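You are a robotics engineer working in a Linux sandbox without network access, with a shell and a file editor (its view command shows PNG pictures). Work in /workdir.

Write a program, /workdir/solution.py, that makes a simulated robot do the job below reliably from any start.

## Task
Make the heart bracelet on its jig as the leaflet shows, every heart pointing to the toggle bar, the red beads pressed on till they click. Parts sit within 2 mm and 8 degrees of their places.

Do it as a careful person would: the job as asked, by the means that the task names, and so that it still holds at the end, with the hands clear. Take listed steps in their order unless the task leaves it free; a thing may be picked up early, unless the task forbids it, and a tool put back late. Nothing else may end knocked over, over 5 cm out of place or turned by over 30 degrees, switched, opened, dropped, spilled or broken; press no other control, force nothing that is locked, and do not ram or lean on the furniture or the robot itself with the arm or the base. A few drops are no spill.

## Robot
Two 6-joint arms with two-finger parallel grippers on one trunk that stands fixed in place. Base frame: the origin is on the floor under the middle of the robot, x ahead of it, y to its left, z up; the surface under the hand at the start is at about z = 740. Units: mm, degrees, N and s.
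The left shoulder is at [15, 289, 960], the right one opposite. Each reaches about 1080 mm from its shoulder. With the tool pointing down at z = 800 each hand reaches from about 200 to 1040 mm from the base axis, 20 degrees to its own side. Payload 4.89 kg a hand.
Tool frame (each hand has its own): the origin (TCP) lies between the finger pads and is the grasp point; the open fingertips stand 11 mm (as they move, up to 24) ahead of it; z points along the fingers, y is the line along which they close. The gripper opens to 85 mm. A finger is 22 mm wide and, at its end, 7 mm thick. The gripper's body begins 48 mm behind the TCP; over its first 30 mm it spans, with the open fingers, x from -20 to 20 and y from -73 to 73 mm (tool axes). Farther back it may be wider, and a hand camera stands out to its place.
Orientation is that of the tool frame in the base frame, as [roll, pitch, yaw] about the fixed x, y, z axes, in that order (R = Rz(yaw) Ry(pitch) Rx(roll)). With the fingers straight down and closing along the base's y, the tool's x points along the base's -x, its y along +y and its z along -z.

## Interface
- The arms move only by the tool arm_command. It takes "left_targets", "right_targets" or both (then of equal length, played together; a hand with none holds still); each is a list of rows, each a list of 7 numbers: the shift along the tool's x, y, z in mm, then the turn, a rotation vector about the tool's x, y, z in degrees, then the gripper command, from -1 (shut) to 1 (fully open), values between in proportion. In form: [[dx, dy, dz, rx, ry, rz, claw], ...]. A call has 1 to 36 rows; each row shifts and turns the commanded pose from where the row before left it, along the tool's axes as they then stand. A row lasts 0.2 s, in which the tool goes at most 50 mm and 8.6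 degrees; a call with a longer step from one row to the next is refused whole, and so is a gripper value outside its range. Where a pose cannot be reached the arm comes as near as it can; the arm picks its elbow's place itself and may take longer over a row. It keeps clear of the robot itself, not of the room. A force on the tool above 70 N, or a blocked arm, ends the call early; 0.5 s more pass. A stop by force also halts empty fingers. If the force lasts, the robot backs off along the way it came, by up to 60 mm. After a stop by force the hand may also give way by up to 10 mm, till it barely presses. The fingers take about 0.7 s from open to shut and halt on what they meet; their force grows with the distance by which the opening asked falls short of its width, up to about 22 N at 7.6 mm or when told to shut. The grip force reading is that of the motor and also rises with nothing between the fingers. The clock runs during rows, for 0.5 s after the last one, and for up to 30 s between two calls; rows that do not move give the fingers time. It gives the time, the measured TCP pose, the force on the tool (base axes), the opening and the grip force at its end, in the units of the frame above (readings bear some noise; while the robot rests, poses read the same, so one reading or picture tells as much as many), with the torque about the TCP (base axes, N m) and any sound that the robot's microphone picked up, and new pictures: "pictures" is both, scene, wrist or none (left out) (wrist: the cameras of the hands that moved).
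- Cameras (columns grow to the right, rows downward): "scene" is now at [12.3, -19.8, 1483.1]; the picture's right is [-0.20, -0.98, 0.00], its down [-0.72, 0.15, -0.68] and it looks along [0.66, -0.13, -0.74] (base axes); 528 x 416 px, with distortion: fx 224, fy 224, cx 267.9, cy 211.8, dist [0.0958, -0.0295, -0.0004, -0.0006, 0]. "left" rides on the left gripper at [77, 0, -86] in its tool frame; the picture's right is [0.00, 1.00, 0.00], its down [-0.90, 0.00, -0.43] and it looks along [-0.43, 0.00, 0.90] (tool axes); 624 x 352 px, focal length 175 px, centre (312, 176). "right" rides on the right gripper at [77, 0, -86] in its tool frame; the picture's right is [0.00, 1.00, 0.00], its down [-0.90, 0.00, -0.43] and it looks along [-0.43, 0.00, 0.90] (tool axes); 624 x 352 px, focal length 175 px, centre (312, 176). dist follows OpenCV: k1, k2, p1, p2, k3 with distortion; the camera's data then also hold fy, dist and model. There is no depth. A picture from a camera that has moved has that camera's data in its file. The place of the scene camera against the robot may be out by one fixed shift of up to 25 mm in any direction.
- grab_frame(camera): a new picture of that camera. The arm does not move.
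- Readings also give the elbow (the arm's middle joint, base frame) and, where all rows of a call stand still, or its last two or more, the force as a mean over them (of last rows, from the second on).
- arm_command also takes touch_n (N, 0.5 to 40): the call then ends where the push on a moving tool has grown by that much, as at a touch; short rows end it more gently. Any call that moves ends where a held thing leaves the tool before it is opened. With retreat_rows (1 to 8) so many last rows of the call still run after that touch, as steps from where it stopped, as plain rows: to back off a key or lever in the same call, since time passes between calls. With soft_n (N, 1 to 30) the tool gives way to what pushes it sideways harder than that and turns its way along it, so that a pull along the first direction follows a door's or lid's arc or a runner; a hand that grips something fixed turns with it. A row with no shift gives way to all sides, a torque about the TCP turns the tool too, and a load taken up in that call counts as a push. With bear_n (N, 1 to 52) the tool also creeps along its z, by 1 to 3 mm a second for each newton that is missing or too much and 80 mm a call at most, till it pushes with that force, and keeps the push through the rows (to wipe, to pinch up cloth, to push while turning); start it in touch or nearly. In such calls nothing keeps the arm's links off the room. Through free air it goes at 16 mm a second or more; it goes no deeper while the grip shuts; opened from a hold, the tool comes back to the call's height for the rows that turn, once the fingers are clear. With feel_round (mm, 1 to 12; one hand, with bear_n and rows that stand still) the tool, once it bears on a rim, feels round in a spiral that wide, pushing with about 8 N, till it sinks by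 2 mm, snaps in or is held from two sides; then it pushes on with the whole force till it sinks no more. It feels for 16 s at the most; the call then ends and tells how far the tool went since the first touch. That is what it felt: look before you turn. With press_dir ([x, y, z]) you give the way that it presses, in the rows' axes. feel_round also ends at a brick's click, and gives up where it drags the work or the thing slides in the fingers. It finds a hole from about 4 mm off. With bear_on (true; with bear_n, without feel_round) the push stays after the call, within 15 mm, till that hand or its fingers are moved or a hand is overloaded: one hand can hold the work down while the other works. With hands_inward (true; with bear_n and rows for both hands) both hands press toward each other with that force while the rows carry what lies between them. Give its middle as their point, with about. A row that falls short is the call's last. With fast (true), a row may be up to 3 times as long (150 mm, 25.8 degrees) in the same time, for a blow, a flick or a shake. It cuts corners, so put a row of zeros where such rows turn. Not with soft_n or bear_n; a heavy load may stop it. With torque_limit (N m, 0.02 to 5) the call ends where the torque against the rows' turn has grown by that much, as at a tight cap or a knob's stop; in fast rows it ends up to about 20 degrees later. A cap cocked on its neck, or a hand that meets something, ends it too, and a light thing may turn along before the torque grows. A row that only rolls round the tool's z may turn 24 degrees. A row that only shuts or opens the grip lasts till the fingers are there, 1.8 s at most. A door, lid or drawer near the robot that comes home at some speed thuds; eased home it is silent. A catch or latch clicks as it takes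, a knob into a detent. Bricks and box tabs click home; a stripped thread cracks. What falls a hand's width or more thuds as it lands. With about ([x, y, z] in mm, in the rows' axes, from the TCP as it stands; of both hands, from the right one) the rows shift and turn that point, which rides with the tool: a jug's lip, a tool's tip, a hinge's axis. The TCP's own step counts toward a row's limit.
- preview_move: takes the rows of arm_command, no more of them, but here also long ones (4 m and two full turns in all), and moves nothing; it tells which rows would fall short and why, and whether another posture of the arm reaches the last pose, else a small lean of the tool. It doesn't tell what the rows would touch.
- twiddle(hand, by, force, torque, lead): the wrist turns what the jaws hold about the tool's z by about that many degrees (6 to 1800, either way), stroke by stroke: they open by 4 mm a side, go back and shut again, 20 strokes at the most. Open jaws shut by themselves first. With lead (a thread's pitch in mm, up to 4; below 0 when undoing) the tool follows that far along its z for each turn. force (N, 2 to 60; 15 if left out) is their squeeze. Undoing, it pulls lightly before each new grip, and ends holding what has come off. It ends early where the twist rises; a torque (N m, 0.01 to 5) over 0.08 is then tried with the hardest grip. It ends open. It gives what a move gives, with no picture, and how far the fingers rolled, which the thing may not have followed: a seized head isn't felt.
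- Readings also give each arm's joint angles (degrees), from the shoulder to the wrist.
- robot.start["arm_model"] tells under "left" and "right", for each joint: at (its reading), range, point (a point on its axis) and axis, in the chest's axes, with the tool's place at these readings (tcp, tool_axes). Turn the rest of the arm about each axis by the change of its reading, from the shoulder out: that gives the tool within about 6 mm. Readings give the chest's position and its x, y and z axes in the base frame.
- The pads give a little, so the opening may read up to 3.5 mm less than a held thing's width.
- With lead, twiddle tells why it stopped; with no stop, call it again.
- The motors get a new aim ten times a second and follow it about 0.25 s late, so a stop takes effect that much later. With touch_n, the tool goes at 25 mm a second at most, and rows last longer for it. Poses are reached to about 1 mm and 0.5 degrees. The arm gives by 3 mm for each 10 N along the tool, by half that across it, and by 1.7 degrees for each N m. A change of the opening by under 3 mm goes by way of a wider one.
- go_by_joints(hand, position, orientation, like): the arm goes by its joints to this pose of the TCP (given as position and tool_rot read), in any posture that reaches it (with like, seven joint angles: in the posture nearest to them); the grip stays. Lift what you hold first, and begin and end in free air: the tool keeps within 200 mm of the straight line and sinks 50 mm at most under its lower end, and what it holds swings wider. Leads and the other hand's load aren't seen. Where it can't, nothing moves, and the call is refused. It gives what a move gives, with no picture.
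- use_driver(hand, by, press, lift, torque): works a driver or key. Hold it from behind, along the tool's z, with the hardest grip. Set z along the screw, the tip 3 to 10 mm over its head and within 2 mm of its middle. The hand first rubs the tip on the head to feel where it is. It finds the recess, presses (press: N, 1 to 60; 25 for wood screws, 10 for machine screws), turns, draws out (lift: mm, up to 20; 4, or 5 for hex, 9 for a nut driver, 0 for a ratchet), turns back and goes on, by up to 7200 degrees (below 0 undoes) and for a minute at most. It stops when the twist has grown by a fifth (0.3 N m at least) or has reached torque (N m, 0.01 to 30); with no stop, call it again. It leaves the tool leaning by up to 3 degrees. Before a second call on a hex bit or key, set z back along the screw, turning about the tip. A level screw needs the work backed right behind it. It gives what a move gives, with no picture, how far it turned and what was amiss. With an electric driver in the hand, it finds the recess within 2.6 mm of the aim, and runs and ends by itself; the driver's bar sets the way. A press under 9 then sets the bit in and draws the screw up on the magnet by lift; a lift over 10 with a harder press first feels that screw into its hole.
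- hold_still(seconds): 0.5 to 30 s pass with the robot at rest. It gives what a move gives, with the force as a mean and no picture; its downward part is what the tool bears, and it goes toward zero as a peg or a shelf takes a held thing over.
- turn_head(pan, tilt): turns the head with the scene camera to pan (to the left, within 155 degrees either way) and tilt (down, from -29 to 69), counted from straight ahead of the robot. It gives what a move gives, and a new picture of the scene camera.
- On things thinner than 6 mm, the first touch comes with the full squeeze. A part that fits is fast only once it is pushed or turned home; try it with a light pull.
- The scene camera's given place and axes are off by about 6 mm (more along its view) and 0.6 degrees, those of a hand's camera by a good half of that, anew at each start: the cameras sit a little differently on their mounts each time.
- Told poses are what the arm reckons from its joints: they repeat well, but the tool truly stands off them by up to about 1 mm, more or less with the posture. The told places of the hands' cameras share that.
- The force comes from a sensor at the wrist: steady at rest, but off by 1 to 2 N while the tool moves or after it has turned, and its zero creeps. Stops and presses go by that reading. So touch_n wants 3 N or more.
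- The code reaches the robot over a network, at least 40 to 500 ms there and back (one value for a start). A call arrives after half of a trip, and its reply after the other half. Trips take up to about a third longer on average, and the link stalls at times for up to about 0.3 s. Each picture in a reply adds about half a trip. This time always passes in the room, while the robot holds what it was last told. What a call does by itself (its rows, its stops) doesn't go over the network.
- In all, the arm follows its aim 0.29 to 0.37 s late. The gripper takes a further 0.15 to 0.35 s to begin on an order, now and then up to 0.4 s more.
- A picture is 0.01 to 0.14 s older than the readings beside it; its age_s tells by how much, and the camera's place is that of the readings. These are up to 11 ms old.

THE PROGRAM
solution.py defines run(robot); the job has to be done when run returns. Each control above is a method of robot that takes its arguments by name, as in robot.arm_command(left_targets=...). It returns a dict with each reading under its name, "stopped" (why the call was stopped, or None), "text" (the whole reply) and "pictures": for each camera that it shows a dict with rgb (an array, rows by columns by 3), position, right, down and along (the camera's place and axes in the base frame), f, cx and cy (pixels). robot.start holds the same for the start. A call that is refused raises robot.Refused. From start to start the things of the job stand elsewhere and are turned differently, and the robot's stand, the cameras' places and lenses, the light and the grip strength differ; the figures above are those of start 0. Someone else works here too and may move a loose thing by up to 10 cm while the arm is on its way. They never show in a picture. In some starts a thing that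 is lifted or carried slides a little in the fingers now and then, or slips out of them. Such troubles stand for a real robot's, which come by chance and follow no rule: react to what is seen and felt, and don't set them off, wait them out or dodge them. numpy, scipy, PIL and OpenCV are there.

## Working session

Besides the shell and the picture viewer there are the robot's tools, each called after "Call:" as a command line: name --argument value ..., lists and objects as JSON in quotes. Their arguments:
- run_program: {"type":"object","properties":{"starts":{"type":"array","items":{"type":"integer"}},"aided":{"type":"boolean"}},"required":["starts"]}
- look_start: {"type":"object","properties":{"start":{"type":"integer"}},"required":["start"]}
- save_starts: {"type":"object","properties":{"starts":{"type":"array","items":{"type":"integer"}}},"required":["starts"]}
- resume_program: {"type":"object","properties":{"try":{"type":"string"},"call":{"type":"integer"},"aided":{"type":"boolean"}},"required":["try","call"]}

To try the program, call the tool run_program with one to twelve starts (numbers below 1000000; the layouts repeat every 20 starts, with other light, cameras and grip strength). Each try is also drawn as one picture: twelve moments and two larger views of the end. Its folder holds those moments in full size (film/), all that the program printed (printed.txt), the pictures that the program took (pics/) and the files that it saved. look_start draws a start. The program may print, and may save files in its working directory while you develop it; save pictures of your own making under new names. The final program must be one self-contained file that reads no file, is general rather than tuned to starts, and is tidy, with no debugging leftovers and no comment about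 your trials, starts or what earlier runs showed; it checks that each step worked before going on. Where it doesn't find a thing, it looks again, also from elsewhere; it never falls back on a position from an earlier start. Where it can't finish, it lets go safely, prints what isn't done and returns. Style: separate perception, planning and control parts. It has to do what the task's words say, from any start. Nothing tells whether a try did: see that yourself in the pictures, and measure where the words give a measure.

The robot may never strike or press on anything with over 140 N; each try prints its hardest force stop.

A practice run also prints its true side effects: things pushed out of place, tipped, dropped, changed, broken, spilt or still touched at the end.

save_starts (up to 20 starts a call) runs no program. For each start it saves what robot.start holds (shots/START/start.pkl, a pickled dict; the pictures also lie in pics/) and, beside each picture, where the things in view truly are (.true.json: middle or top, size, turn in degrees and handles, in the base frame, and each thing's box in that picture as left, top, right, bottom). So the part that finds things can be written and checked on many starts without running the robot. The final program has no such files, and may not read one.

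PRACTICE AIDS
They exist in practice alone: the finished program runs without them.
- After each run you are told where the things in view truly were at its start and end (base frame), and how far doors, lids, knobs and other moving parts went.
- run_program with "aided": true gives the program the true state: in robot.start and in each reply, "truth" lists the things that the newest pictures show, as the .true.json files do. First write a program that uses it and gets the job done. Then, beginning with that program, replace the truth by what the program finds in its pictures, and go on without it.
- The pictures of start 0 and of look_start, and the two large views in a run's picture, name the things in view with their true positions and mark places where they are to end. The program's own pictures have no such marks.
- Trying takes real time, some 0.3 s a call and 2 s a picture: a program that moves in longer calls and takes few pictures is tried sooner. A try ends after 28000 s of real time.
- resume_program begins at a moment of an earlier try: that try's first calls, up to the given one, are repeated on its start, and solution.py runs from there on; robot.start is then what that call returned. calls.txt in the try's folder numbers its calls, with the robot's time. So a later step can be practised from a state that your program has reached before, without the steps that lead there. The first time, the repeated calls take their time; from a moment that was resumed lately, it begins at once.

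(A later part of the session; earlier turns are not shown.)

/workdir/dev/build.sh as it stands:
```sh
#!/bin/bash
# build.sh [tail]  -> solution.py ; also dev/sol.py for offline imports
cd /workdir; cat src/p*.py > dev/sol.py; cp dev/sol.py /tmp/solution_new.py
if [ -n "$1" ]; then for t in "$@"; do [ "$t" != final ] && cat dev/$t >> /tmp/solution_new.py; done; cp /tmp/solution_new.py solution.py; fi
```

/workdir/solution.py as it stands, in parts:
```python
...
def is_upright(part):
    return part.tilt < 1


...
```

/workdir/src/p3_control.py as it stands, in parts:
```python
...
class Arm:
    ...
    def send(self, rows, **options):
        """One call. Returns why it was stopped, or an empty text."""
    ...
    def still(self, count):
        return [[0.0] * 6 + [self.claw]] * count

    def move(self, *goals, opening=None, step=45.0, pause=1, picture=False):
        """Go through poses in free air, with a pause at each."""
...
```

```bash
cd /workdir; cat src/p3_control.py
```

```text
# ======================================================================================
# Control
# ======================================================================================

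PARKING = {"left": (480, 520, 1000), "right": (480, -520, 1000)}        # base frame
CRUISE_Z = 200.0                # the TCP's height on the way from and to the parking place
SHUT_TIP = 23.7                 # from the TCP to the shut fingertips as they touch
TOUCH, PRESS = 3.0, 9.0
MOST_ROWS = 36
MOST_DRIFT = 6.0                # a part that has slid farther in the fingers is gripped anew
MOST_ATTEMPTS = 20              # at any one step
CHECKPOINTS = (LEAFLET[-7], LEAFLET[-1])        # before the beads and at the end, all the work is looked over


class Mishap(Exception):
    """A step went wrong in a way that a new attempt may mend."""


class GiveUp(Exception):
    """The job cannot be finished."""


class Arm:
    """One arm with its gripper and camera. It takes and gives poses in the jig's frame."""

    def __init__(self, robot, side):
        self.robot, self.side, self.reading = robot, side, robot.start
        self.reach = Reach(robot.start, side)
        self.jig = Pose()                       # in the base frame, as this arm reckons it
        self.aim = self.measured                # the commanded pose, in the base frame
        self.mount = self.measured.inverse() @ told_pose(robot.start["pictures"][side])
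        self.claw, self.parked, self.heard_click = 1.0, False, False
        self.held = None                        # the part between the fingers, in the tool's frame
        self.dropped = None                     # a part as it was when the fingers lost it
        self.chance = np.random.default_rng(0)

    @property
    def measured(self):
        axes = Rotation.from_euler("xyz", self.reading[f"{self.side}_tool_rot"], degrees=True).as_matrix()
        return Pose(self.reading[f"{self.side}_position"], axes)

    @property
    def tool(self):
        return self.jig.inverse() @ self.measured

    @property
    def commanded(self):
        return self.jig.inverse() @ self.aim

    @property
    def opening(self):
        return self.reading[f"{self.side}_opening"]

    def load(self, tool=None):
        """The held part, with the tool where it is or at another pose."""
        return self.held.placed((tool or self.tool) @ self.held.pose)

    def reaches(self, tool, margin=0.0):
        return self.reach.spare(self.jig @ tool) >= margin

    def rows_to(self, goal, step):
        """Rows from the commanded pose to a goal. Each makes up for the rounding of the one before."""
        start = self.commanded
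        way, swing = goal.position - start.position, yaw_and_lean(goal) - yaw_and_lean(start)
        count = int(max(length(way) / step, length(swing) / 7.5)) + 1
        for pose in [between(start, goal, share) for share in np.arange(1, count) / count] + [goal]:
            change = self.commanded.inverse() @ pose
            row = np.round([*change.position, *Rotation.from_matrix(change.axes).as_rotvec(degrees=True)], 1)
            self.aim = self.aim @ Pose(row[:3], turn(row[3:]))
            yield [*row.tolist(), self.claw]

    def send(self, rows, **options):
        """One call. Returns why it was stopped, or an empty text."""
        self.parked = False
        try:
            self.reading = self.robot.arm_command(**{f"{self.side}_targets": rows}, **options)
        except self.robot.Refused as refusal:
            self.aim = self.measured
            raise Mishap(f"a move was refused: {refusal}") from refusal
        stopped = self.reading["stopped"] or ""
        self.heard_click |= bool(re.search(r"heard:.*(snap|click)", self.reading["text"]))
        if "on the row's line" in stopped and "touch_n" in options:
            self.aim = Pose((*self.aim.position[:2], self.measured.position[2]), self.aim.axes)
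        elif stopped:
            self.aim = self.measured
        if self.held and ("left the tool" in stopped or self.opening < 1.5):
            self.dropped, self.held = self.load(), None
            raise Mishap(f"the {self.dropped.name} slipped out of the fingers")
        return stopped

    def still(self, count):
        return [[0.0] * 6 + [self.claw]] * count

    def move(self, *goals, opening=None, step=45.0, pause=1, picture=False):
        """Go through poses in free air, with a pause at each."""
        if opening is not None:
            self.claw = float(np.clip(2 * opening / FULL_OPENING - 1, -1, 1))
        rows, travelled = [], np.zeros(3)
        for goal in goals or [self.commanded]:
            travelled += np.abs((self.jig @ goal).position - self.aim.position)
            rows += [*self.rows_to(goal, step), *self.still(pause)]
        for first in range(0, len(rows), MOST_ROWS):
            last = first + MOST_ROWS >= len(rows)
            stopped = self.send(rows[first:first + MOST_ROWS], pictures="wrist" if picture and last else "none")
            if stopped:
                raise Mishap(stopped)
        miss = self.measured.position - self.aim.position
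        if length(miss) > 3 or (self.aim.inverse() @ self.measured).tilt > 1.5:
            self.aim = self.measured
        else:
            self.aim = self.aim.shifted(0.25 * miss * (travelled > 1.5))
        if length(miss) > 10:
            raise Mishap(f"the {self.side} arm fell short by {length(miss):.0f} mm")

    def lower(self, height, touch=TOUCH):
        """Go straight down till the TCP is at a height. Tell how far above it a touch stopped the hand."""
        depth = self.tool.position[2] - height
        rows = self.rows_to(self.commanded.shifted(-UP * depth), max(2.0, depth / 30))
        stopped = self.send([*rows, *self.still(1)], touch_n=touch)
        if stopped and "as much as was asked" not in stopped:
            raise Mishap(stopped)
        return self.tool.position[2] - height

    def feel_for_hole(self):
        """Feel round till the held part sinks into a hole. Tell whether it did."""
        stopped = self.send(self.still(3), bear_n=TOUCH, feel_round=4)
        self.aim = self.measured
        return "sank" in stopped

    def rise(self):
        if raised(self.tool, held=self.held).position[2] > self.tool.position[2] + 1:
            self.move(raised(self.commanded, held=self.held), step=15)

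    def travel(self, goal, **options):
        """Go to a pose at or above the travel height, from wherever the hand is."""
        self.rise()
        over = [Pose((*goal.position[:2], CRUISE_Z), goal.axes)] if self.tool.position[2] > CRUISE_Z - 10 else []
        self.move(*filter(self.reaches, over), goal, **options)

    def park(self):
        if not self.parked:
            self.rise()
            here = self.commanded
            above = Pose((here.position[0] - 60, here.position[1], max(CRUISE_Z, here.position[2])), here.axes)
            self.move(above, self.jig.inverse() @ Pose(PARKING[self.side], tool_axes(0)))
            self.parked = True

    def settle(self, goal, tolerance=0.2):
        """Bring the fingertips exactly to their place. Tiny steps don't move the arm, so it goes off and back."""
        tips = (0, 0, SHUT_TIP)
        self.move(goal)
        for _ in range(10):
            error = ((self.jig @ goal)(tips) - self.measured(tips)) * LEVEL
            off = np.abs(error) > tolerance
            if not off.any():
                return
            place = (self.jig @ goal)(tips) - self.measured.axes @ tips
            again = Pose(np.where(off, place, self.aim.position), self.aim.axes)
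            away = again.shifted(-np.sign(error) * off * self.chance.uniform(1.6, 2.6))
            self.move(self.jig.inverse() @ away, self.jig.inverse() @ again, pause=0)
        if length(error) > 1.2:
            raise Mishap("the hand does not come to rest at its place")

    def look(self, goal=None, **options):
        """A picture from where the hand is, or from another pose."""
        if goal:
            self.travel(goal, picture=True, **options)
        else:
            self.move(picture=True, pause=0, **options)
        return View(self.reading["pictures"][self.side], self.tool @ self.mount)

    def release(self, opening):
        self.held = None
        self.move(opening=opening, pause=2)
        self.rise()


class Job:
    """What is known of the parts, and the steps that bring them onto the jig."""

    def __init__(self, robot):
        self.robot = robot
        self.arms = [Arm(robot, "left"), Arm(robot, "right")]
        self.arm = None                         # the one at work; the other is parked
        self.loose, self.seated = [], []
        self.lost = None                        # a part that is not where it was last known to be
        self.failed = []                        # the grips that have come to nothing since the last step was done

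    # ---- finding the jig ----

    def use(self, arm):
        for other in self.arms:
            if other is not arm:
                other.park()
        self.arm = arm
        return arm

    def sight_board(self):
        picture = self.robot.start["pictures"]["scene"]
        board = find_board(View(picture, told_pose(picture)))
        for pan in (0, 30, -30):
            if board is None:
                for arm in self.arms:
                    arm.park()
                picture = self.robot.turn_head(pan=pan, tilt=45)["pictures"]["scene"]
                board = find_board(View(picture, told_pose(picture)))
        if board is None:
            raise GiveUp("the work board is not in sight")
        return board

    def sight_plate(self, arm):
        """The jig's pose in its supposed frame, looked for from several places."""
        for x, y in ((0, 0), (-60, 0), (-30, 90), (-30, -90)):
            tool = viewpoint(arm, (x, y, PLATE_Z), SURVEY_Z + 45)
            plate = tool and find_plate(self.use(arm).look(tool), Pose())
            if plate:
                return plate
        raise GiveUp("the jig is not in sight")

    def register(self, arm):
        """Find the jig exactly, as this arm reckons it, and the true place of the arm's camera."""
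        arm.jig = arm.jig @ self.sight_plate(arm)
        views = [arm.look(tool, opening=FULL_OPENING) for tool in calibration_poses(arm)]
        first = calibrate(views, Pose())
        if first is None:
            raise Mishap("the pockets of the jig were not seen clearly")
        between_pockets = first[1]((0, 64 * np.sign(arm.reach.shoulder[1]), 0))
        arm.travel(raised(Pose(between_pockets, tool_axes(0))), opening=0)
        rail = arm.lower(SHUT_TIP - 10) - 10
        arm.rise()
        second = calibrate(views, Pose(UP * rail))
        if second is None or rail < -9:
            raise Mishap("the rail of the jig was not where it was seen")
        arm.mount, arm.jig = arm.mount @ second[0], arm.jig @ second[1]

    def set_up(self):
        jig = self.sight_board()
        for arm, side in zip(self.arms, (1, -1)):
            for other in self.arms[self.arms.index(arm):]:
                other.jig = jig
            for _ in range(4):
                try:
                    self.register(arm)
                    self.survey(np.array([-15, 235 * side, HOLDER_Z]), [arm])
                    break
                except Mishap as mishap:
                    print(f"Setting up the {arm.side} arm again: {mishap}")
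            else:
                raise GiveUp("the jig could not be measured")
            jig = arm.jig

    def shift_jig(self, change):
        for arm in self.arms:
            arm.jig = arm.jig @ change

    def follow_jig(self):
        """Look at the jig, and shift its frame along if it has been moved. Returns the picture."""
        arm = self.arm
        plate = self.sight_plate(arm)
        moved = length(plate([(0, y, 0) for y in POCKETS]) - [(0, y, 0) for y in POCKETS]).max() > 3
        if moved:
            self.shift_jig(plate)
        view = arm.look(viewpoint(arm, np.zeros(3), EYE_Z))
        error = jig_error(view, self.seated)
        if error and (moved or length(error.position) + abs(error.yaw) > 1.2):
            self.shift_jig(error)
            view = View(view.picture, error.inverse() @ view.pose)
        return view

    def check_jig(self):
        """Take note of parts that are no longer seated on the jig."""
        view = self.follow_jig()
        for goal in [goal for goal in self.seated if not is_buried(goal, self.seated)]:
            seen = fit_part([view], goal, FLAT)
            if not (seen.score > 0.6 and drift(seen, goal) < 1 or self.is_seated(goal) or self.is_seated(goal, 32)):
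                self.seated.remove(goal)
                self.loose.append(goal.placed(goal.pose))

    # ---- finding the parts ----

    def views_of(self, point, eye_z, asides, arms=None):
        """Pictures of a point from side by side, by the arm at work or else the nearest that reaches."""
        arms = arms or by_nearness(self.arms, point)
        if self.arm in arms and self.arm.reaches(Pose(point + (60, 0, 50), tool_axes(0))):
            arms = [self.arm] + arms
        for arm in arms:
            tools = [viewpoint(arm, point, eye_z, aside) for aside in asides]
            if all(tools):
                tools.sort(key=lambda tool: length(tool.position - arm.tool.position))
                return [self.use(arm).look(tool) for tool in tools]
        return []

    def take_stock(self, view, point, half):
        """Bring the list of loose parts up to date in a window. Returns those that were not known there."""
        known, found = self.loose, spot_parts(view, point, half, self.seated)

        def same(part, other):
            return part.shape is other.shape and length((part.pose.position - other.pose.position)[:2]) < 8

        self.loose = found + [part for part in known if not any(same(part, other) for other in found)]
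        return [part for part in found if not any(same(part, other) for other in known)]

    def survey(self, point, arms=None):
        views = self.views_of(point, SURVEY_Z, [0], arms)
        return self.take_stock(views[0], point, SURVEY_HALF) if views else []

    def inspect(self, guess, baseline=52):
        """A part as a close look shows it, or None if it is not there."""
        views = self.views_of(guess.pose.position, EYE_Z, (-baseline, baseline))
        part = views and examine(views, guess)
        if not part or part.score < (0.45 if part.shape.is_link else 0.65):
            return None
        return replace(part, colour=colour_of(views, part))

    def is_seated(self, goal, baseline=52):
        part = self.inspect(goal, baseline)
        return bool(part) and sits_at(part, goal)

    def candidates(self, goal):
        """Parts that may do for a step: a lost one, then known ones, then whatever a search shows."""
        def known():
            return sorted((part for part in self.loose if will_do(part, goal)), key=lambda part: (
                abs(ground(part.pose.position) - HOLDER_Z) < 1,
                -length(self.arms[1].jig(part.pose.position) - self.arms[1].reach.shoulder)))

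        lost, self.lost = self.lost, None
        for point in search_points(lost) if lost else ():
            yield from [part for part in self.survey(point) if part.shape is lost.shape]
        last = goal
        for last in known():
            yield last
        for point in search_points(last):
            self.survey(point)
            yield from known()
        self.check_jig()

    def locate(self, goal):
        for guess in self.candidates(goal):
            part = self.inspect(guess)
            self.loose = [other for other in self.loose if other is not guess] + [part] * bool(part)
            if part and will_do(part, goal):
                return part
        raise Mishap(f"no {goal.name} was found")

    # ---- handling the parts ----

    def others(self, part=None):
        return [other for other in self.loose + self.seated if other is not part]

    def lose(self, part):
        """Have a part looked for anew, beginning where it was last."""
        self.loose, self.lost = [other for other in self.loose if other is not part], part

    def pick_up(self, arm, part, grip):
        self.lose(part)
        self.failed.append(grip)
        self.use(arm).travel(raised(grip.tool), opening=grip.opening)
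        arm.settle(raised(grip.tool, ground(part.pose.position, margin=30) + 16), tolerance=0.35)
        spare = 3.0 * grip.on_floor
        if arm.lower(grip.tool.position[2] - spare) - spare > 1.5:
            raise Mishap(f"the fingers met something on their way to the {part.name}")
        arm.move(opening=0, pause=2)
        if abs(arm.opening - grip.width) > (2.5 if is_upright(part) else max(2.5, grip.width / 3)):
            arm.release(grip.opening)
            raise Mishap(f"the fingers missed the {part.name}")
        self.lost = None
        closing = arm.tool.axes[:, 1]
        part = part.placed(part.pose.shifted(closing * (closing @ (arm.tool.position - grip.tool.position))))
        arm.held = in_hand(part, arm.tool)
        arm.rise()

    def follow_held(self):
        """Look at the held part over bare board, and take note of how it has slid in the fingers."""
        arm, view = self.arm, self.arm.look()
        before = arm.load()
        seen = fit_held(view, before, arm.tool, arm.opening)
        if seen.score < SEEN_IN_HAND:
            raise Mishap(f"the {before.name} does not lie level in the fingers")
        share = 1.0 if drift(seen, before) > 1.2 else 0.6 if before.shape.is_link else 0.3
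        change = before.pose.inverse() @ seen.pose
        arm.held = arm.held.placed(arm.held.pose @ Pose(share * change.position, yaw=share * change.yaw))
        if drift(seen, before) > MOST_DRIFT:
            raise Mishap(f"the {before.name} has slid too far in the fingers")

    def holds_true(self, view, slack):
        """Whether a picture shows the held part where it is believed to be."""
        arm = self.arm
        seen = fit_held(view, arm.load(), arm.tool, arm.opening)
        return seen.score > SEEN_IN_HAND and drift(seen, arm.load()) < slack

    def put_down(self):
        arm = self.arm
        arm.rise()
        *route, end = plan_put_down(arm, arm.commanded, arm.held, arm.opening, self.others())[1]
        arm.move(*route, step=25)
        arm.move(end.shifted(UP * 9), step=15)
        arm.lower(end.position[2] - 5)
        self.lose(arm.load())
        arm.release(arm.opening + 12)

    def carry(self, goal, grip):
        """Bring the held part to just above its goal. Returns the height of the TCP at which to let go."""
        arm = self.arm
        route = carry_route(arm, goal, grip.tool, tool_at_goal(arm.load(grip.tool), goal, grip.tool))
        for last in (False, True):
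            arm.move(*route, step=25)
            self.follow_held()
            tool = tool_at_goal(arm.load(grip.tool), goal, grip.tool)
            arm.move(raised(tool), step=25)
            underside = 5.0 if goal.shape is STUD else POST_TOP + 2
            arm.settle(tool.shifted(UP * (underside + goal.shape.rest - goal.pose.position[2])))
            view = arm.look()
            if not last and plate_seems_gone(view):
                self.follow_jig()
            elif self.holds_true(view, slack=1.5):
                break
            route = [raised(tool), route[-1]]
        fall = max(0.4, 0.3 - clearance(tool, grip.width, grip.opening, self.others()))
        if fall > 4:
            raise Mishap(f"the fingers have no room at the place of the {goal.name}")
        return tool.position[2] + fall * goal.shape.is_link

    def seat(self, goal, height, grip):
        arm = self.arm
        arm.heard_click = False
        if goal.shape is STUD:
            above = arm.lower(height - 4) - 4
            if 0.5 < above < 8:
                sank = arm.feel_for_hole()
                above = arm.tool.position[2] - height - 0.7 * sank
            if above > 0.6:
                raise Mishap("the stud did not find its pocket")
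        elif goal.shape is BEAD:
            if arm.lower(height - 3, PRESS) > 7 and not arm.heard_click:
                raise Mishap("the bead did not go onto its stud")
        elif arm.lower(height) > 1.5 or not self.holds_true(arm.look(), slack=2.5):
            raise Mishap(f"the {goal.name} did not go over its studs")
        arm.release(grip.opening)

    def press_bead(self, goal):
        """Press on a bead with the shut fingers. Tell whether it clicked or went all the way down."""
        top = goal.pose.position + UP * BEAD.rest
        arm = next(arm for arm in by_nearness(self.arms, top) if arm.reaches(raised(Pose(top, tool_axes(0)))))
        self.use(arm).travel(raised(Pose(top, tool_axes(0)), TRAVEL_Z + 6), opening=0)
        arm.heard_click = False
        arm.lower(top[2] + SHUT_TIP - 8, 2 * PRESS)
        home = arm.heard_click or abs(arm.tool.position[2] - SHUT_TIP - top[2]) < 1
        arm.rise()
        return home

    def attempt(self, goal):
        """One try at a step. It ends with the part seated, or put where it is easier to grip."""
        part = self.locate(goal)
        if not sits_at(part, goal):
            direct = plan_direct(part, goal, self.arms, self.others(part), self.failed)
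            arm, grip = direct or plan_any_grip(part, self.arms, self.others(part), self.failed) or (None, None)
            if arm is None:
                raise Mishap(f"the {part.name} lies where it cannot be gripped")
            self.pick_up(arm, part, grip)
            if not direct:
                self.put_down()
                return self.failed.remove(grip)
            self.seat(goal, self.carry(goal, grip), grip)
            if goal.shape is BEAD and arm.heard_click:
                return self.tick_off(goal)
            part = self.inspect(goal)
            self.loose, self.lost = self.loose + [part] * bool(part), None if part else goal
            if not part or not sits_at(part, goal):
                raise Mishap(f"the {goal.name} does not sit right")
        if goal.shape is BEAD and not self.press_bead(goal):
            raise Mishap("the bead did not click")
        self.loose.remove(part)
        self.tick_off(goal)

    def tick_off(self, goal):
        self.seated.append(goal)
        self.failed.clear()

    def free_hand(self):
        """Put down what the working hand holds, or note where it was lost."""
        arm = self.arm
        if arm and arm.held:
            self.put_down()
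        if arm and arm.dropped:
            self.lose(arm.dropped)
            arm.dropped = None
            arm.release(25)

    def assemble(self):
        attempts, upset = dict.fromkeys(LEAFLET, 0), False
        while upset or self.missing():
            goal = (self.missing() or LEAFLET[-1:])[0]
            attempts[goal] += 1
            if attempts[goal] > MOST_ATTEMPTS:
                raise GiveUp(f"the {goal.name} could not be seated")
            try:
                if upset:
                    self.free_hand()
                    self.check_jig()
                    upset = False
                else:
                    self.attempt(goal)
                    upset = goal in self.seated and goal in CHECKPOINTS
            except Mishap as mishap:
                print(f"Trying again: {mishap}")
                upset = True

    def missing(self):
        return [goal for goal in LEAFLET if goal not in self.seated]

    def withdraw(self):
        for step in [self.free_hand] + [arm.park for arm in self.arms]:
            try:
                step()
            except Mishap as mishap:
                print(f"While withdrawing: {mishap}")


def run(robot):
    job = Job(robot)
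    try:
        job.set_up()
        job.assemble()
        print("The bracelet is done.")
    except (GiveUp, Mishap) as trouble:
        print(f"Stopped: {trouble}. Not on the jig: {', '.join(goal.name for goal in job.missing())}.")
    job.withdraw()
```

```bash
cd /workdir; cat dev/tail_log.py; cat dev/xj.py; cat dev/x2.py; cat dev/sh.sh dev/rec.sh; cat dev/dl.py; ls runs | tail -30
```

```text
# ---------------- development logging ----------------
import pickle, os, time, traceback
np.set_printoptions(precision=2, suppress=True, linewidth=200)
LOG = []
def ps(p):
    return 'None' if not p else f"[{p.name} {p.pose.position[0]:.1f},{p.pose.position[1]:.1f},{p.pose.position[2]:.1f} yaw {p.pose.yaw:.1f} tilt {p.pose.tilt:.0f} s{p.score:.2f}]"
def truth_near(arm, part):
    key = {HEART: 'heart link', RING: 'ring', BAR: 'bar', STUD: 'stud', BEAD: 'bead'}[part.shape]
    ts = [t for t in arm.reading.get('truth', []) if key in t['name']]
    if not ts: return ''
    t = min(ts, key=lambda t: length(arm.jig.local(t['centre']) - part.pose.position))
    return f"truth {arm.jig.local(t['centre']).round(1)} yaw {t['yaw']} tilt {t['tilt']}"
JOB = []
def say(*a):
    j = JOB[0]; t = max(a_.reading['time'] for a_ in j.arms)
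    print(f"t={t:.0f} c={NCALL[0]} {j.arm.side[0] if j.arm else '-'} v{len(LOG) - 1}", *a, flush=True)
NCALL = [0]
def hook(owner, name, after):
    old = getattr(owner, name) if isinstance(owner, type) else owner[name]
    def new(*a, **k):
        t = time.process_time(); r = old(*a, **k); after(r, time.process_time() - t, *a, **k); return r
    setattr(owner, name, new) if isinstance(owner, type) else owner.__setitem__(name, new)
def on_look(v, dt, arm, *a, **k):
    j = JOB[0]
    pic = dict(v.picture); pic['rgb'] = cv2.imencode('.png', pic['rgb'])[1]
    LOG.append(dict(picture=pic, pose=(v.pose.position, v.pose.axes), tool=(arm.tool.position, arm.tool.axes), jig=(arm.jig.position, arm.jig.axes),
                    side=arm.side, opening=arm.opening, truth=arm.reading.get('truth'), seated=[LEAFLET.index(g) for g in j.seated], time=arm.reading['time']))
hook(Arm, 'look', on_look)
G = globals()
hook(Job, '__init__', lambda r, dt, j, *a: JOB.append(j))
hook(Job, 'register', lambda r, dt, j, arm: say('register', arm.jig.position, f'{arm.jig.yaw:.2f} {arm.jig.tilt:.2f} cpu {dt:.1f}'))
hook(G, 'spot_parts', lambda r, dt, v, m, *a: say('spot', np.round(m[:2]), f'cpu {dt:.1f}', ' '.join(f"[{p.colour[:3]} {p.shape.name[-4:]} {p.pose.position[0]:.0f},{p.pose.position[1]:.0f},{p.pose.position[2]:.0f} {p.score:.2f}]" for p in r)))
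hook(G, 'examine', lambda r, dt, vs, g: say('examine', ps(g), '->', ps(r), truth_near(JOB[0].arm, r), f'cpu {dt:.1f}'))
hook(G, 'fit_held', lambda r, dt, v, p, *a: say(f'  held drift {drift(r, p):.2f} d={(r.pose.position - p.pose.position)[:2]} dyaw {wrap(r.pose.yaw - p.pose.yaw):.1f} s{r.score:.2f} at {p.pose.position.round(1)} o={JOB[0].arm.opening}', truth_near(JOB[0].arm, r)))
hook(G, 'jig_error', lambda r, dt, *a: say('jig_error', r and (r.position, round(r.yaw, 2))))
hook(G, 'find_plate', lambda r, dt, *a: say('find_plate', r and (r.position, round(r.yaw, 2))))
def on_plan(name):
    return lambda r, dt, *a, **k: say(name, r and f"{r[0].side} {r[1].tool.position} {yaw_and_lean(r[1].tool).round()} w{r[1].width:.1f} o{r[1].opening:.1f} bite {r[1].bite:.1f} ov {r[1].overlap:.1f} floor {r[1].on_floor}", f'cpu {dt:.1f}')
hook(G, 'plan_direct', on_plan('plan_direct')); hook(G, 'plan_any_grip', on_plan('plan_any_grip'))
hook(Arm, 'lower', lambda r, dt, arm, h, *a, **k: say(f'  lower to {h:.1f} left {r:.2f} stop={bool(arm.reading["stopped"])} xy {arm.load().pose.position if arm.held else arm.tool.position} F {arm.reading[arm.side + "_force"]} click {arm.heard_click}'))
hook(Job, 'put_down', lambda r, dt, j: say('PUT DOWN', ps(j.lost), yaw_and_lean(j.arm.tool).round()))
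hook(Arm, 'feel_for_hole', lambda r, dt, arm: say('  feel', r, arm.load().pose.position, str(arm.reading['stopped'])[30:110]))
hook(Job, 'press_bead', lambda r, dt, j, g: say('PRESS', r))
START = int((re.findall(r'start(\d+)', os.getcwd()) or [0])[-1])
RNG = np.random.default_rng(START)
def inject(k):
    """Starts 900000+: open the fingers during some carries, to exercise the recovery."""
    arm = JOB[0].arm
    if START < 900000 or not arm or not arm.held or 'touch_n' in k or 'bear_n' in k: return False
    rows = k[arm.side + '_targets']
    moving = [i for i, r in enumerate(rows) if np.hypot(r[0], r[1]) > 10]
    if len(moving) < 3 or RNG.random() > DROP_P: return False
    i = max(0, int(RNG.choice(moving)) - 1); g = float(2 * (arm.opening + 12) / 85 - 1)
    k[arm.side + '_targets'] = (rows[:i] + [r[:6] + [g] for r in rows[i:i + 4]] + [[0] * 6 + [g]] * 2)[:36]
    say('INJECT drop of', arm.held.name); return True
DROP_P = 0.2
class Counting:
    def __init__(s, robot): s._r = robot
    def __getattr__(s, n):
        v = getattr(s._r, n)
        if n in ('arm_command', 'turn_head', 'grab_frame', 'hold_still', 'go_by_joints'):
            def f(**k):
                inj = inject(k) if n == 'arm_command' else False
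                r = v(**k); NCALL[0] += 1
                if inj: r['stopped'] = 'the held thing left the tool (injected)'
                for l in r['text'].split('\n'):
                    if l.startswith('heard') and 'snap' not in l: print('   ', l)
                return r
            return f
        return v
_run = run
def run(robot):
    try: _run(Counting(robot))
    except Exception: traceback.print_exc(file=__import__('sys').stdout)
    finally:
        pickle.dump(LOG, open('log.pkl', 'wb')); print('.' * 1900); say('END cpu', round(time.process_time()), 'seated', len(JOB[0].seated))


# ---- harness: a Job as it stood in a logged run (resume); needs tail_log.py before it ----
def nominal_kit():
    L=[Part(STUD,'gold',Pose((-55,-160-36*k,-19))) for k in range(6)]+[Part(HEART,c,Pose((x,y,-16.9))) for c,x,y in (('gold',25,285),('silver',25,165),('gold',-55,195),('copper',25,225),('copper',-55,255))]
    return L+[Part(RING,'gold',Pose((-55,315,-16.9))),Part(BAR,'gold',Pose((-53,135,-16.9)))]+[Part(BEAD,'red',Pose((25,-160-36*k,-13))) for k in range(6)]
class Resumed:
    def __init__(s, robot):
        s._r = robot; s.start = {**pickle.load(open('/workdir/shots/0/start.pkl', 'rb')), **{k: v for k, v in robot.start.items() if k != 'pictures'}}
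    def __getattr__(s, n): return getattr(s._r, n)
def make_job(robot, run, index, seated):
    log = pickle.load(open(f'/workdir/runs/{run}/log.pkl', 'rb'))
    job = Job(Counting(Resumed(robot)))
    for arm in job.arms:
        e = [e for e in log[:index + 1] if e['side'] == arm.side][-1]
        arm.jig = Pose(*e['jig']); arm.mount = Pose(*e['tool']).inverse() @ Pose(*e['pose']); arm.claw = 2 * arm.opening / 85 - 1
        arm.parked = arm.side != log[index]['side']
        if not arm.parked: job.arm = arm
    job.seated = list(LEAFLET[:seated]); job.loose = nominal_kit()[seated:]
    return job
def toss(job, goal, spot, yaw, lean, tips=None):
    """Pick the next part and let it fall at a spot, leaning."""
    part = job.locate(goal); arm, grip = plan_direct(part, goal, job.arms, job.others(part), []) or plan_any_grip(part, job.arms, job.others(part), [])
    job.pick_up(arm, part, grip)
    y0 = yaw_and_lean(grip.tool)[0]
    tool = Pose((0, 0, 0), tool_axes(y0 + yaw, lean)); tool = tool.shifted((np.array([*spot, 0]) - tool(arm.held.pose.position)) * LEVEL)
    arm.move(raised(tool, 25, arm.held)); 
    if tips is not None: arm.move(raised(tool, tips, arm.held))
    job.lost, arm.held = arm.load(), None
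    arm.move(opening=arm.opening + 25, pause=3, picture=True); say('TOSSED', spot, yaw, lean, truth_near(arm, job.lost)); arm.rise()
def steps(job, count):
    """Go on with the job for so many steps."""
    want = LEAFLET[:len(job.seated) + count]
    job.missing = lambda: [g for g in want if g not in job.seated]
    try: job.assemble()
    except GiveUp as e: say('GAVE UP', e); return False
    return True
def _run(robot): script(robot._r)
def lay(job, goal, spot, yaw, tips):
    """Pick the next upright part with one lean and let it go with another."""
    part = job.locate(goal)
    def plans():
        for arm, (first, second, turn_) in product(by_nearness(job.arms, part.pose.position), ((30, -55, 0), (-38, 46, 180))):
            for y in (0, 90, -90, 45, -45):
                for grip in grips_on(part, y, first, (6 * np.sign(first), 0), (4.5, 2.5), job.others(part)):
                    held = in_hand(part, grip.tool)
                    tool = Pose((0, 0, 0), tool_axes(wrap(yaw + turn_), second)); tool = tool.shifted((np.array([*spot, 0]) - tool(held.pose.position)) * LEVEL)
                    low = raised(tool, tips, held); low = low.shifted(UP * max(0, 1.5 - clearance(low, grip.width, grip.width + 12, job.others(part))))
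                    if grip.bite > 3 and all(arm.reaches(t, 10) for t in (grip.tool, raised(grip.tool), low, raised(low, 25, held))): yield arm, grip, low
    arm, grip, low = next(plans())
    job.pick_up(arm, part, grip)
    arm.move(raised(low, 25, arm.held)); arm.move(low)
    job.lost, arm.held = arm.load(), None
    arm.move(opening=arm.opening + 12, pause=3); arm.rise(); say('LAID', spot, yaw)
def lay_all(job, plan):
    for spot, yaw, tips in plan:
        goal = LEAFLET[len(job.seated)]
        for _ in range(3):
            try: job.free_hand(); lay(job, goal, spot, yaw, tips); break
            except Mishap as m: say('toss failed', m)
            except StopIteration: say('no toss'); break
        if not steps(job, 1): break
def tip_over(job, part, spot, yaw, lean):
    for arm, y in product(by_nearness(job.arms, part.pose.position), (0, 90, -90) if abs(wrap(part.tilt, 180)) < 5 else [part.pose.yaw]):
        for grip in grips_on(part, y, 0, [6 * np.sign(lean)], (4.5,), job.others(part)):
            held = in_hand(part, grip.tool)
            tool = Pose((0, 0, 0), tool_axes(yaw, lean)); tool = tool.shifted((np.array([*spot, 0]) - tool(held.pose.position)) * LEVEL)
            low = raised(tool, ground(spot), held)
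            if all(arm.reaches(t, 5) for t in (grip.tool, low, raised(low, 25, held))) and clearance(low, 12, 24, job.others(part)) > -1:
                job.pick_up(arm, part, grip); arm.move(raised(low, 25, arm.held)); arm.move(low.shifted(UP * 9)); arm.lower(low.position[2] - 4)
                p = arm.load(); arm.release(24); say('TIPPED axis', np.degrees(np.arctan2(*p.pose.axes[1::-1, 2])).round(), ps(p)); return p
def script(robot):
    job = make_job(robot, f'026_start{START}', 15, 0)
    for k, (spot, yaw, lean) in enumerate((((-95, -100), 90, -62), ((-95, -50), -60, -62), ((-95, 0), 125, -62), ((-100, 50), -110, -62), ((-110, -170), 40, -62), ((-110, -230), -85, -62))):
        try:
            part = job.inspect(Part(BEAD, 'red', Pose((25, -160 - 36 * k, -13))))
            job.loose = [p for p in job.loose if length(p.pose.position - part.pose.position) > 5]
            p = tip_over(job, part, spot, yaw, lean) or tip_over(job, part, spot, 90, -62)
            q = job.inspect(p.placed(Pose((*p.pose.position[:2], -25))))
            job.views_of(q.pose.position, 110, [0]); job.loose.append(q)
        except Exception as m: say('toss failed', repr(m)); job.arm.held = None; job.arm.release(30)
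#!/bin/bash
# sh.sh run [t0] [t1] : compact log between two robot times
grep -av '^\.\.\.' /workdir/runs/$1/printed.txt | grep -av "${X:-find_plate\|jig_error\|held drift\|plan_direct [lr]}" | sed -e 's/ cpu [0-9.]*//; s/ F \[.*\] click False//; s/ tilt 0//g; s/  */ /g; s/gold stud/stud/g; s/red bead/bead/g; s/ c=[0-9]*//' | awk -F'[= ]' -v a=${2:-0} -v b=${3:-99999} '/^t=/{t=$2} t>=a&&t<=b' | cut -c1-${W:-170}
#!/bin/bash
# recovery events only
W=400 /workdir/dev/sh.sh "$@" | grep -a "INJECT\|Trying\|any_grip\|PUT\|Stopped\|LAID\|TOSS\|toss\|shove\|SHOVE\|done\|GAVE\|Error\|examine .*\(-2[4-9]\.[0-9]\|tilt\)" | sed -e 's/examine \[[^]]*\] -> /ex /; s/plan_any_grip/any/; s/stopped in row.*left the tool.*/LEFT TOOL/; s/ v[0-9]* / /' | uniq -c | sed 's/^ *1 //' | cut -c1-${W:-150}
import sys,pickle,time; sys.path.insert(0,'/workdir/dev')
from sol import *
import lg
np.set_printoptions(precision=2, suppress=True, linewidth=200)
_c={}
def logof(run):
    if run not in _c: _c[run]=pickle.load(open(f'/workdir/runs/{run}/log.pkl','rb'))
    return _c[run]
def view(run,i):
    e=logof(run)[i];p=dict(e['picture']);p['rgb']=cv2.imdecode(p['rgb'],1)
    v=View(p,Pose(*e['pose']));v.tool=Pose(*e['tool']);v.jig=Pose(*e['jig']);v.opening=e['opening'];v.truth=e['truth'];v.seated=[LEAFLET[k] for k in e['seated']];v.side=e['side']
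    return v
def zoom(v,pt,w=40,s=8,part=None,img=None):
    u=v.project(np.array(pt,float))
    im=v.rgb if img is None else np.dstack([(np.clip(img,0,1)*255).astype(np.uint8)]*3)
    o=lg.crop(im,u[0],u[1],w,w,s,rot=False)
    if part is not None:
        b=part.balls;c=(v.project(b[:,:3])-u+w/2)*s;r=b[:,3]*v.focal[0]/v.pose.local(b[:,:3])[:,2]*s
        m=np.zeros(o.shape[:2],np.uint8)
        for cc,rr in zip(c,r): cv2.circle(m,(int(cc[0]*16),int(cc[1]*16)),int(rr*16),255,-1,cv2.LINE_8,4)
        cv2.drawContours(o,cv2.findContours(m,cv2.RETR_LIST,cv2.CHAIN_APPROX_NONE)[0],-1,(0,255,0),1)
    return o
import re
def exams(run):
    out=[]
    for l in open(f'/workdir/runs/{run}/printed.txt'):
        m=re.search(r'v(\d+) examine \[(\w*) ([a-z ]+) ([-\d.]+),([-\d.]+),([-\d.]+) yaw ([-\d.]+) tilt (\d+).*?-> \[.*? ([-\d.]+),([-\d.]+),([-\d.]+) yaw ([-\d.]+) tilt (\d+) s([-\d.]+)\](?: truth \[(.*?)\] yaw ([-\d.]+) tilt (\d+))?',l)
        if m:
            sh={s.name:s for s in (HEART,RING,BAR,STUD,BEAD)}[m[3]]
            g=Part(sh,m[2],Pose([float(m[k]) for k in (4,5,6)],yaw=float(m[7])))
            r=Part(sh,m[2],Pose([float(m[k]) for k in (9,10,11)],yaw=float(m[12])),float(m[14]))
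            t=(np.array(m[15].split(),float),float(m[16]),int(m[17])) if m[15] else None
            out.append((int(m[1]),g,r,t))
    return out
def helds(run):
    """(view index, believed part) for every fit_held line"""
    out=[];last=None
    for l in open(f'/workdir/runs/{run}/printed.txt'):
        m=re.search(r'examine \[(\w*) ([a-z ]+) [-\d]',l)
        if m: last=(m[1],{s.name:s for s in (HEART,RING,BAR,STUD,BEAD)}[m[2]])
        m=re.search(r'v(\d+) +held drift ([\d.]+) .* s([-\d.]+) at \[(.*?)\] o=([\d.]+)(?: truth \[(.*?)\] yaw ([-\d.]+))?',l)
        if m: out.append((int(m[1]),Part(last[1],last[0],Pose(np.array(m[4].split(),float),yaw=-90 if last[1] is RING else 90)),float(m[3]),float(m[2])))
    return out
import glob,os
def runs(*pats): return [os.path.basename(r) for p in pats for r in sorted(glob.glob('/workdir/runs/'+p)) if os.path.exists(r+'/log.pkl')]
013_start0
014_start0
014_start3
014_start900001
014_start900010
015_start3
016_start3
017_start3
018_start3
019_start0
019_start21
019_start23
019_start30
020_start21
021_start0
022_start23
023_start23
024_start21
025_start0
026_start42
026_start45
026_start47
026_start50
026_start51
026_start56
027_start56
028_start45
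029_start900003
029_start900016
029_start900025
```

```bash
cd /workdir; for r in 029_start900003 029_start900016 029_start900025; do echo == $r; grep -a -n "left the tool" runs/$r/printed.txt | cut -c1-330 | head -6; done; W=140 dev/rec.sh 029_start900016 | tail -50
```

```text
== 029_start900003
== 029_start900016
190:Trying again: stopped in row 2 (left hand): the held thing left the tool; the commanded pose is now the measured one
191:Trying again: stopped in row 3 (left hand): the held thing left the tool; the commanded pose is now the measured one
== 029_start900025
106:Trying again: stopped in row 3 (left hand): the held thing left the tool; the commanded pose is now the measured one
107:Trying again: stopped in row 2 (left hand): the held thing left the tool; the commanded pose is now the measured one
t=129 r INJECT drop of stud
Trying again: the stud slipped out of the fingers
t=141 r ex [stud -53.3,47.4,-29.0 yaw 7.6 s0.88] truth [-53.3 47.9 -24.3] yaw -90.0
t=163 l INJECT drop of stud
Trying again: the stud slipped out of the fingers
t=176 l ex [stud -86.2,48.8,-29.0 yaw 1.8 s0.85] truth [-86.1 48.9 -24.1] yaw -91.0
t=261 r INJECT drop of stud
Trying again: the stud slipped out of the fingers
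t=275 r ex [stud -100.6,-267.6,-29.0 yaw -1.9 s0.84] truth [-100.7 -267. -24.8] yaw -90.0
t=428 l INJECT drop of silver heart
Trying again: the silver heart slipped out of the fingers
t=457 r ex [silver heart 87.3,-1.0,-28.9 yaw 76.0 s0.72] truth [ 87.7 -0.2 -29.4] yaw -104.0
t=457 r any right [87.45 -1.35 -5.91] [78. 46.] w29.0 o38.0 bite 2.3 ov -1.3 floor True
t=485 r PUT DOWN [silver heart 25.2,165.3,-16.0 yaw 0.0 s0.72] [ 2. 46.]
t=552 l INJECT drop of gold heart
Trying again: the gold heart slipped out of the fingers
t=566 l ex [gold heart -99.5,132.7,-28.9 yaw 19.7 s0.80] truth [-100. 132.9 -29. ] yaw -160.0
t=566 l any left [-99.54 132.44 -5.91] [22. 46.] w29.0 o38.0 bite 2.4 ov -1.2 floor True
t=593 l PUT DOWN [gold heart -54.5,195.2,-16.9 yaw -0.1 s0.80] [ 2. 46.]
t=614 l INJECT drop of gold heart
Trying again: the gold heart slipped out of the fingers
t=630 l ex [gold heart -84.4,-63.7,-28.9 yaw 91.1 s0.82] truth [-84.3 -63.1 -29.3] yaw -89.0
t=630 l any right [-84.96 -50.98 -5.91] [-86. 46.] w29.0 o38.0 bite 2.5 ov -0.9 floor True
Trying again: the gold heart slipped out of the fingers
t=673 r ex [gold heart -90.8,18.0,-28.9 yaw -167.8 s0.83] truth [-90.3 18. -29.4] yaw 12.0
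t=673 r any right [-88.93 9.39 -8.4 ] [-78. -55.] w41.4 o50.4 bite 2.9 ov -0.8 floor True
Trying again: the fingers missed the gold heart
t=709 r ex [gold heart -82.6,5.6,-28.9 yaw -172.7 s0.82] truth [-82.3 6. -29.4] yaw 7.0
t=709 r any right [-95.13 3.72 -5.91] [10. 46.] w29.0 o38.0 bite 2.5 ov -0.9 floor True
Trying again: the gold heart slipped out of the fingers
t=742 r ex [gold heart -70.3,36.8,-28.9 yaw 150.4 s0.84] truth [-70.3 37. -29.4] yaw -30.0
t=742 r any left [-81.69 42.82 -5.91] [-26. 46.] w29.0 o38.0 bite 2.5 ov -0.9 floor True
Trying again: the fingers missed the gold heart
t=781 l ex [gold heart -76.8,39.9,-28.9 yaw 122.1 s0.82] truth [-76.1 39.9 -29.1] yaw -58.0
t=781 l any left [-84.08 50.6 -5.91] [-54. 46.] w29.0 o38.0 bite 2.5 ov -0.9 floor True
t=803 l INJECT drop of gold heart
Trying again: the gold heart slipped out of the fingers
t=817 l ex [gold heart -73.6,80.4,-28.9 yaw 128.4 s0.82] truth [-73. 80.9 -29.1] yaw -52.0
t=817 l any left [-66.75 85.8 -8.4 ] [ 38. -55.] w41.4 o50.4 bite 2.9 ov -0.9 floor True
Trying again: the fingers met something on their way to the gold heart
t=842 l ex [gold heart -73.7,80.3,-28.9 yaw 128.1 s0.83] truth [-73. 80.9 -29.1] yaw -52.0
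t=842 l any left [-80.66 74.85 -8.4 ] [-142. -55.] w41.4 o50.4 bite 2.9 ov -0.7 floor True
      2 Trying again: LEFT TOOL
Stopped: the gold heart could not be seated. Not on the jig: gold heart, copper heart, copper heart, gold toggle ring, gold toggle bar, bead
```

```bash
cd /workdir; sed -n 183,192p runs/029_start900016/printed.txt | cut -c1-260; echo; sed -n 100,110p runs/029_start900025/printed.txt | cut -c1-260; tail -12 runs/029_start900016/calls.txt | cut -c1-250
```

```text
t=835 c=413 l v136 find_plate (array([-0.1 , -0.53,  0.  ]), np.float64(0.08))
t=836 c=414 l v137 jig_error (array([ 0.14, -0.36,  0.  ]), np.float64(-0.26))
t=838 c=415 l v138 spot [-74.  80.] cpu 1.4 [gol eart -74,80,-29 0.81] [gol  bar -53,135,-17 0.88]
t=842 c=417 l v140 examine [gold heart -73.9,80.5,-28.9 yaw 127.8 tilt 0 s0.81] -> [gold heart -73.7,80.3,-28.9 yaw 128.1 tilt 0 s0.83] truth [-73.   80.9 -29.1] yaw -52.0 tilt 0 cpu 0.2
t=842 c=417 l v140 plan_direct None cpu 0.2
t=842 c=417 l v140 plan_any_grip left [-80.66  74.85  -8.4 ] [-142.  -55.] w41.4 o50.4 bite 2.9 ov -0.7 floor True cpu 5.2
t=861 c=423 l v140   lower to -11.4 left 2.19 stop=True xy [-80.85  74.87  -9.21] F [0.1, -0.2, 1.1] click False
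Trying again: stopped in row 2 (left hand): the held thing left the tool; the commanded pose is now the measured one
Trying again: stopped in row 3 (left hand): the held thing left the tool; the commanded pose is now the measured one
t=871 c=427 l v141 find_plate (array([-0.18, -0.1 ,  0.  ]), np.float64(-0.07))

t=507 c=240 l v81 jig_error (array([ 0.13, -0.19,  0.  ]), np.float64(0.03))
t=509 c=241 l v82 spot [ 73. 199.] cpu 1.2 [cop eart 24,225,-17 0.88] [sil eart 24,164,-17 0.84] [gol eart 74,255,-29 0.81]
t=514 c=243 l v84 examine [gold heart 74.4,255.1,-28.9 yaw 9.7 tilt 0 s0.81] -> [gold heart 74.3,255.3,-28.9 yaw 9.9 tilt 0 s0.82] truth [ 74.9 255.6 -28.4] yaw -170.0 tilt 0 cpu 0.2
t=514 c=243 l v84 plan_direct None cpu 0.1
t=514 c=243 l v84 plan_any_grip left [ 73.09 263.63  -8.4 ] [ 98. -55.] w41.4 o50.4 bite 2.8 ov -1.3 floor True cpu 4.0
t=528 c=246 l v84   lower to -11.4 left 2.89 stop=True xy [ 73.34 264.02  -8.5 ] F [-0.3, 0.2, 0.6] click False
Trying again: stopped in row 3 (left hand): the held thing left the tool; the commanded pose is now the measured one
Trying again: stopped in row 2 (left hand): the held thing left the tool; the commanded pose is now the measured one
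t=538 c=250 l v85 find_plate (array([-1.04, -0.08,  0.  ]), np.float64(-0.18))
t=540 c=251 l v86 jig_error (array([ 0.13, -0.13,  0.  ]), np.float64(-0.06))
t=543 c=252 l v87 spot [ 74. 255.] cpu 0.7 [cop eart 24,225,-17 0.87] [gol eart 71,283,-29 0.83] [sil eart 24,165,-17 0.82]
418 853.2 s arm_command
419 854.4 s arm_command
420 855.6 s arm_command
421 856.7 s arm_command
422 857.9 s arm_command
423 860.8 s arm_command
424 862.9 s arm_command
425 864.0 s arm_command
426 865.5 s arm_command
427 870.7 s arm_command
428 872.3 s arm_command
429 877.2 s arm_command
```

```bash
cd /workdir; python3 - <<'E'
p='src/p3_control.py'; s=open(p).read()
s=s.replace('''        arm.move(opening=0, pause=2)
        if abs(arm.opening - grip.width) > (2.5 if is_upright(part) else max(2.5, grip.width / 3)):
''','''        if not arm.close_on(grip.width, slack=2.5 if is_upright(part) else max(2.5, grip.width / 3)):
''')
s=s.replace('''    def release(self, opening):
''','''    def close_on(self, width, slack):
        """Shut the fingers. Tell whether they hold something of about that width."""
        self.claw = -1.0
        stopped = self.send(self.still(3))
        return not stopped and abs(self.opening - width) <= slack

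    def release(self, opening):
''')
open(p,'w').write(s)
E
dev/build.sh final; python3 -c "import ast;ast.parse(open('solution.py').read())"
```

```text
(no output)
```

Call:
run_program --starts '[67,71,102,109]'

```text
start 67: the program ran to its end; ended at 785 s after 449 calls; force stops 0; side effects: none; picture: runs/030_start67/film.png
truly, at the start (base frame, mm): gold heart link middle [815.0, 155.0, 762.0], turned -180.0 degrees; copper heart link middle [815.0, 95.0, 762.0], turned -180.0 degrees; silver heart link middle [815.0, 35.0, 762.0], turned -180.0 degrees; copper heart link middle [735.0, 125.0, 762.0], turned -180.0 degrees; gold heart link middle [735.0, 65.0, 762.0], turned -180.0 degrees; toggle bar middle [737.0, 5.0, 762.0], turned -180.0 degrees; toggle ring middle [735.0, 185.0, 762.0], turned 180.0 degrees; bracelet jig middle [790.0, -130.0, 765.0], turned -90.0 degrees; work board middle [800.0, -130.0, 750.0], turned -90.0 degrees
truly, at the end (base frame, mm): link stud middle [790.0, -50.0, 783.0], turned -90.0 degrees; link stud middle [790.0, -82.0, 783.0], turned -89.0 degrees; link stud middle [790.0, -114.0, 783.0], turned -90.0 degrees; gold heart link middle [790.0, -66.0, 780.0], turned -91.0 degrees; copper heart link middle [790.0, -98.0, 782.0], turned -89.0 degrees; silver heart link middle [790.0, -130.0, 780.0], turned -91.0 degrees; copper heart link middle [791.0, -162.0, 782.0], turned -90.0 degrees; gold heart link middle [790.0, -194.0, 780.0], turned -90.0 degrees; toggle bar middle [790.0, -217.0, 782.0], turned -89.0 degrees; toggle ring middle [790.0, -41.0, 782.0], turned 90.0 degrees; cap bead middle [790.0, -50.0, 788.0], turned -90.0 degrees
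The bracelet is done.

start 71: the program ran to its end; ended at 784 s after 438 calls; force stops 0; side effects: none; picture: runs/030_start71/film.png
truly, at the start (base frame, mm): gold heart link middle [765.0, 155.0, 762.0], turned -180.0 degrees; copper heart link middle [765.0, 95.0, 762.0], turned -180.0 degrees; silver heart link middle [765.0, 35.0, 762.0], turned -180.0 degrees; copper heart link middle [685.0, 125.0, 762.0], turned -180.0 degrees; gold heart link middle [685.0, 65.0, 762.0], turned -180.0 degrees; toggle bar middle [687.0, 5.0, 762.0], turned -180.0 degrees; toggle ring middle [685.0, 185.0, 762.0], turned -180.0 degrees; bracelet jig middle [740.0, -130.0, 765.0], turned -90.0 degrees; work board middle [750.0, -130.0, 750.0], turned -90.0 degrees
truly, at the end (base frame, mm): link stud middle [740.0, -50.0, 783.0], turned -90.0 degrees; link stud middle [740.0, -81.0, 783.0], turned -90.0 degrees; link stud middle [740.0, -114.0, 783.0], turned -90.0 degrees; link stud middle [740.0, -178.0, 783.0], turned -90.0 degrees; link stud middle [740.0, -209.0, 783.0], turned -90.0 degrees; link stud middle [740.0, -145.0, 783.0], turned -90.0 degrees; gold heart link middle [740.0, -65.0, 780.0], turned -90.0 degrees; copper heart link middle [740.0, -97.0, 782.0], turned -90.0 degrees; silver heart link middle [741.0, -130.0, 780.0], turned -91.0 degrees; copper heart link middle [740.0, -162.0, 782.0], turned -90.0 degrees; gold heart link middle [741.0, -194.0, 780.0], turned -90.0 degrees; toggle bar middle [740.0, -217.0, 782.0], turned -90.0 degrees; toggle ring middle [741.0, -41.0, 782.0], turned 90.0 degrees; cap bead middle [740.0, -50.0, 788.0], turned -90.0 degrees; cap bead middle [740.0, -81.0, 788.0], turned -90.0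 degrees; cap bead middle [740.0, -114.0, 788.0], turned -90.0 degrees
The bracelet is done.

start 102: the program ran to its end; ended at 893 s after 447 calls; force stops 0; side effects: none; picture: runs/030_start102/film.png
truly, at the start (base frame, mm): gold heart link middle [815.0, 205.0, 762.0], turned -180.0 degrees; copper heart link middle [815.0, 145.0, 762.0], turned -180.0 degrees; silver heart link middle [815.0, 85.0, 762.0], turned -180.0 degrees; copper heart link middle [735.0, 175.0, 762.0], turned -180.0 degrees; gold heart link middle [735.0, 115.0, 762.0], turned -180.0 degrees; toggle ring middle [735.0, 235.0, 762.0], turned 180.0 degrees; cap bead middle [815.0, -348.0, 766.0], turned -90.0 degrees; cap bead middle [815.0, -384.0, 766.0], turned -90.0 degrees; cap bead middle [815.0, -420.0, 766.0], turned -90.0 degrees; bracelet jig middle [790.0, -80.0, 765.0], turned -90.0 degrees
truly, at the end (base frame, mm): gold heart link middle [790.0, -16.0, 780.0], turned -90.0 degrees; copper heart link middle [790.0, -47.0, 782.0], turned -90.0 degrees; silver heart link middle [790.0, -80.0, 780.0], turned -90.0 degrees; copper heart link middle [790.0, -112.0, 782.0], turned -90.0 degrees; gold heart link middle [790.0, -144.0, 780.0], turned -89.0 degrees; toggle bar middle [790.0, -167.0, 782.0], turned -90.0 degrees; toggle ring middle [791.0, 9.0, 782.0], turned 87.0 degrees; cap bead middle [790.0, 0.0, 788.0], turned -90.0 degrees; cap bead middle [790.0, -32.0, 788.0], turned -90.0 degrees; cap bead middle [790.0, -64.0, 788.0], turned -90.0 degrees; cap bead middle [790.0, -96.0, 788.0], turned -90.0 degrees; cap bead middle [790.0, -128.0, 788.0], turned -66.0 degrees; cap bead middle [790.0, -160.0, 788.0], turned -90.0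 degrees
The bracelet is done.

start 109: the program ran to its end; ended at 882 s after 489 calls; force stops 0; side effects: none; picture: runs/030_start109/film.png
truly, at the start (base frame, mm): gold heart link middle [765.0, 205.0, 762.0], turned -180.0 degrees; copper heart link middle [765.0, 145.0, 762.0], turned -180.0 degrees; silver heart link middle [765.0, 85.0, 762.0], turned -180.0 degrees; copper heart link middle [685.0, 175.0, 762.0], turned -180.0 degrees; gold heart link middle [685.0, 115.0, 762.0], turned -180.0 degrees; toggle bar middle [687.0, 55.0, 762.0], turned -180.0 degrees; toggle ring middle [685.0, 235.0, 762.0], turned 180.0 degrees; bracelet jig middle [740.0, -80.0, 765.0], turned -90.0 degrees; work board middle [750.0, -80.0, 750.0], turned -90.0 degrees
truly, at the end (base frame, mm): link stud middle [740.0, 0.0, 783.0], turned -90.0 degrees; link stud middle [740.0, -32.0, 783.0], turned -88.0 degrees; link stud middle [740.0, -64.0, 783.0], turned -90.0 degrees; link stud middle [740.0, -96.0, 783.0], turned -90.0 degrees; gold heart link middle [740.0, -16.0, 780.0], turned -90.0 degrees; copper heart link middle [740.0, -48.0, 782.0], turned -90.0 degrees; silver heart link middle [740.0, -80.0, 780.0], turned -90.0 degrees; copper heart link middle [740.0, -112.0, 782.0], turned -90.0 degrees; gold heart link middle [740.0, -144.0, 780.0], turned -90.0 degrees; toggle ring middle [741.0, 9.0, 782.0], turned 90.0 degrees; cap bead middle [740.0, 0.0, 788.0], turned -90.0 degrees; cap bead middle [740.0, -32.0, 788.0], turned -90.0 degrees; cap bead middle [740.0, -64.0, 788.0], turned -90.0 degrees; cap bead middle [740.0, -96.0, 788.0], turned -90.0 degrees; teal t-shirt middle [587.0, -870.0, 762.0], its own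 corners (two of the hem, then the upper outer ends) [[536.0, -893.0, 743.0], [591.0, -864.0, 742.0], [619.0, -932.0, 741.0], [543.0, -755.0, 741.0]], the middle of its top edge [632.0, -835.0, 742.0], 22% lying open
The bracelet is done.
```

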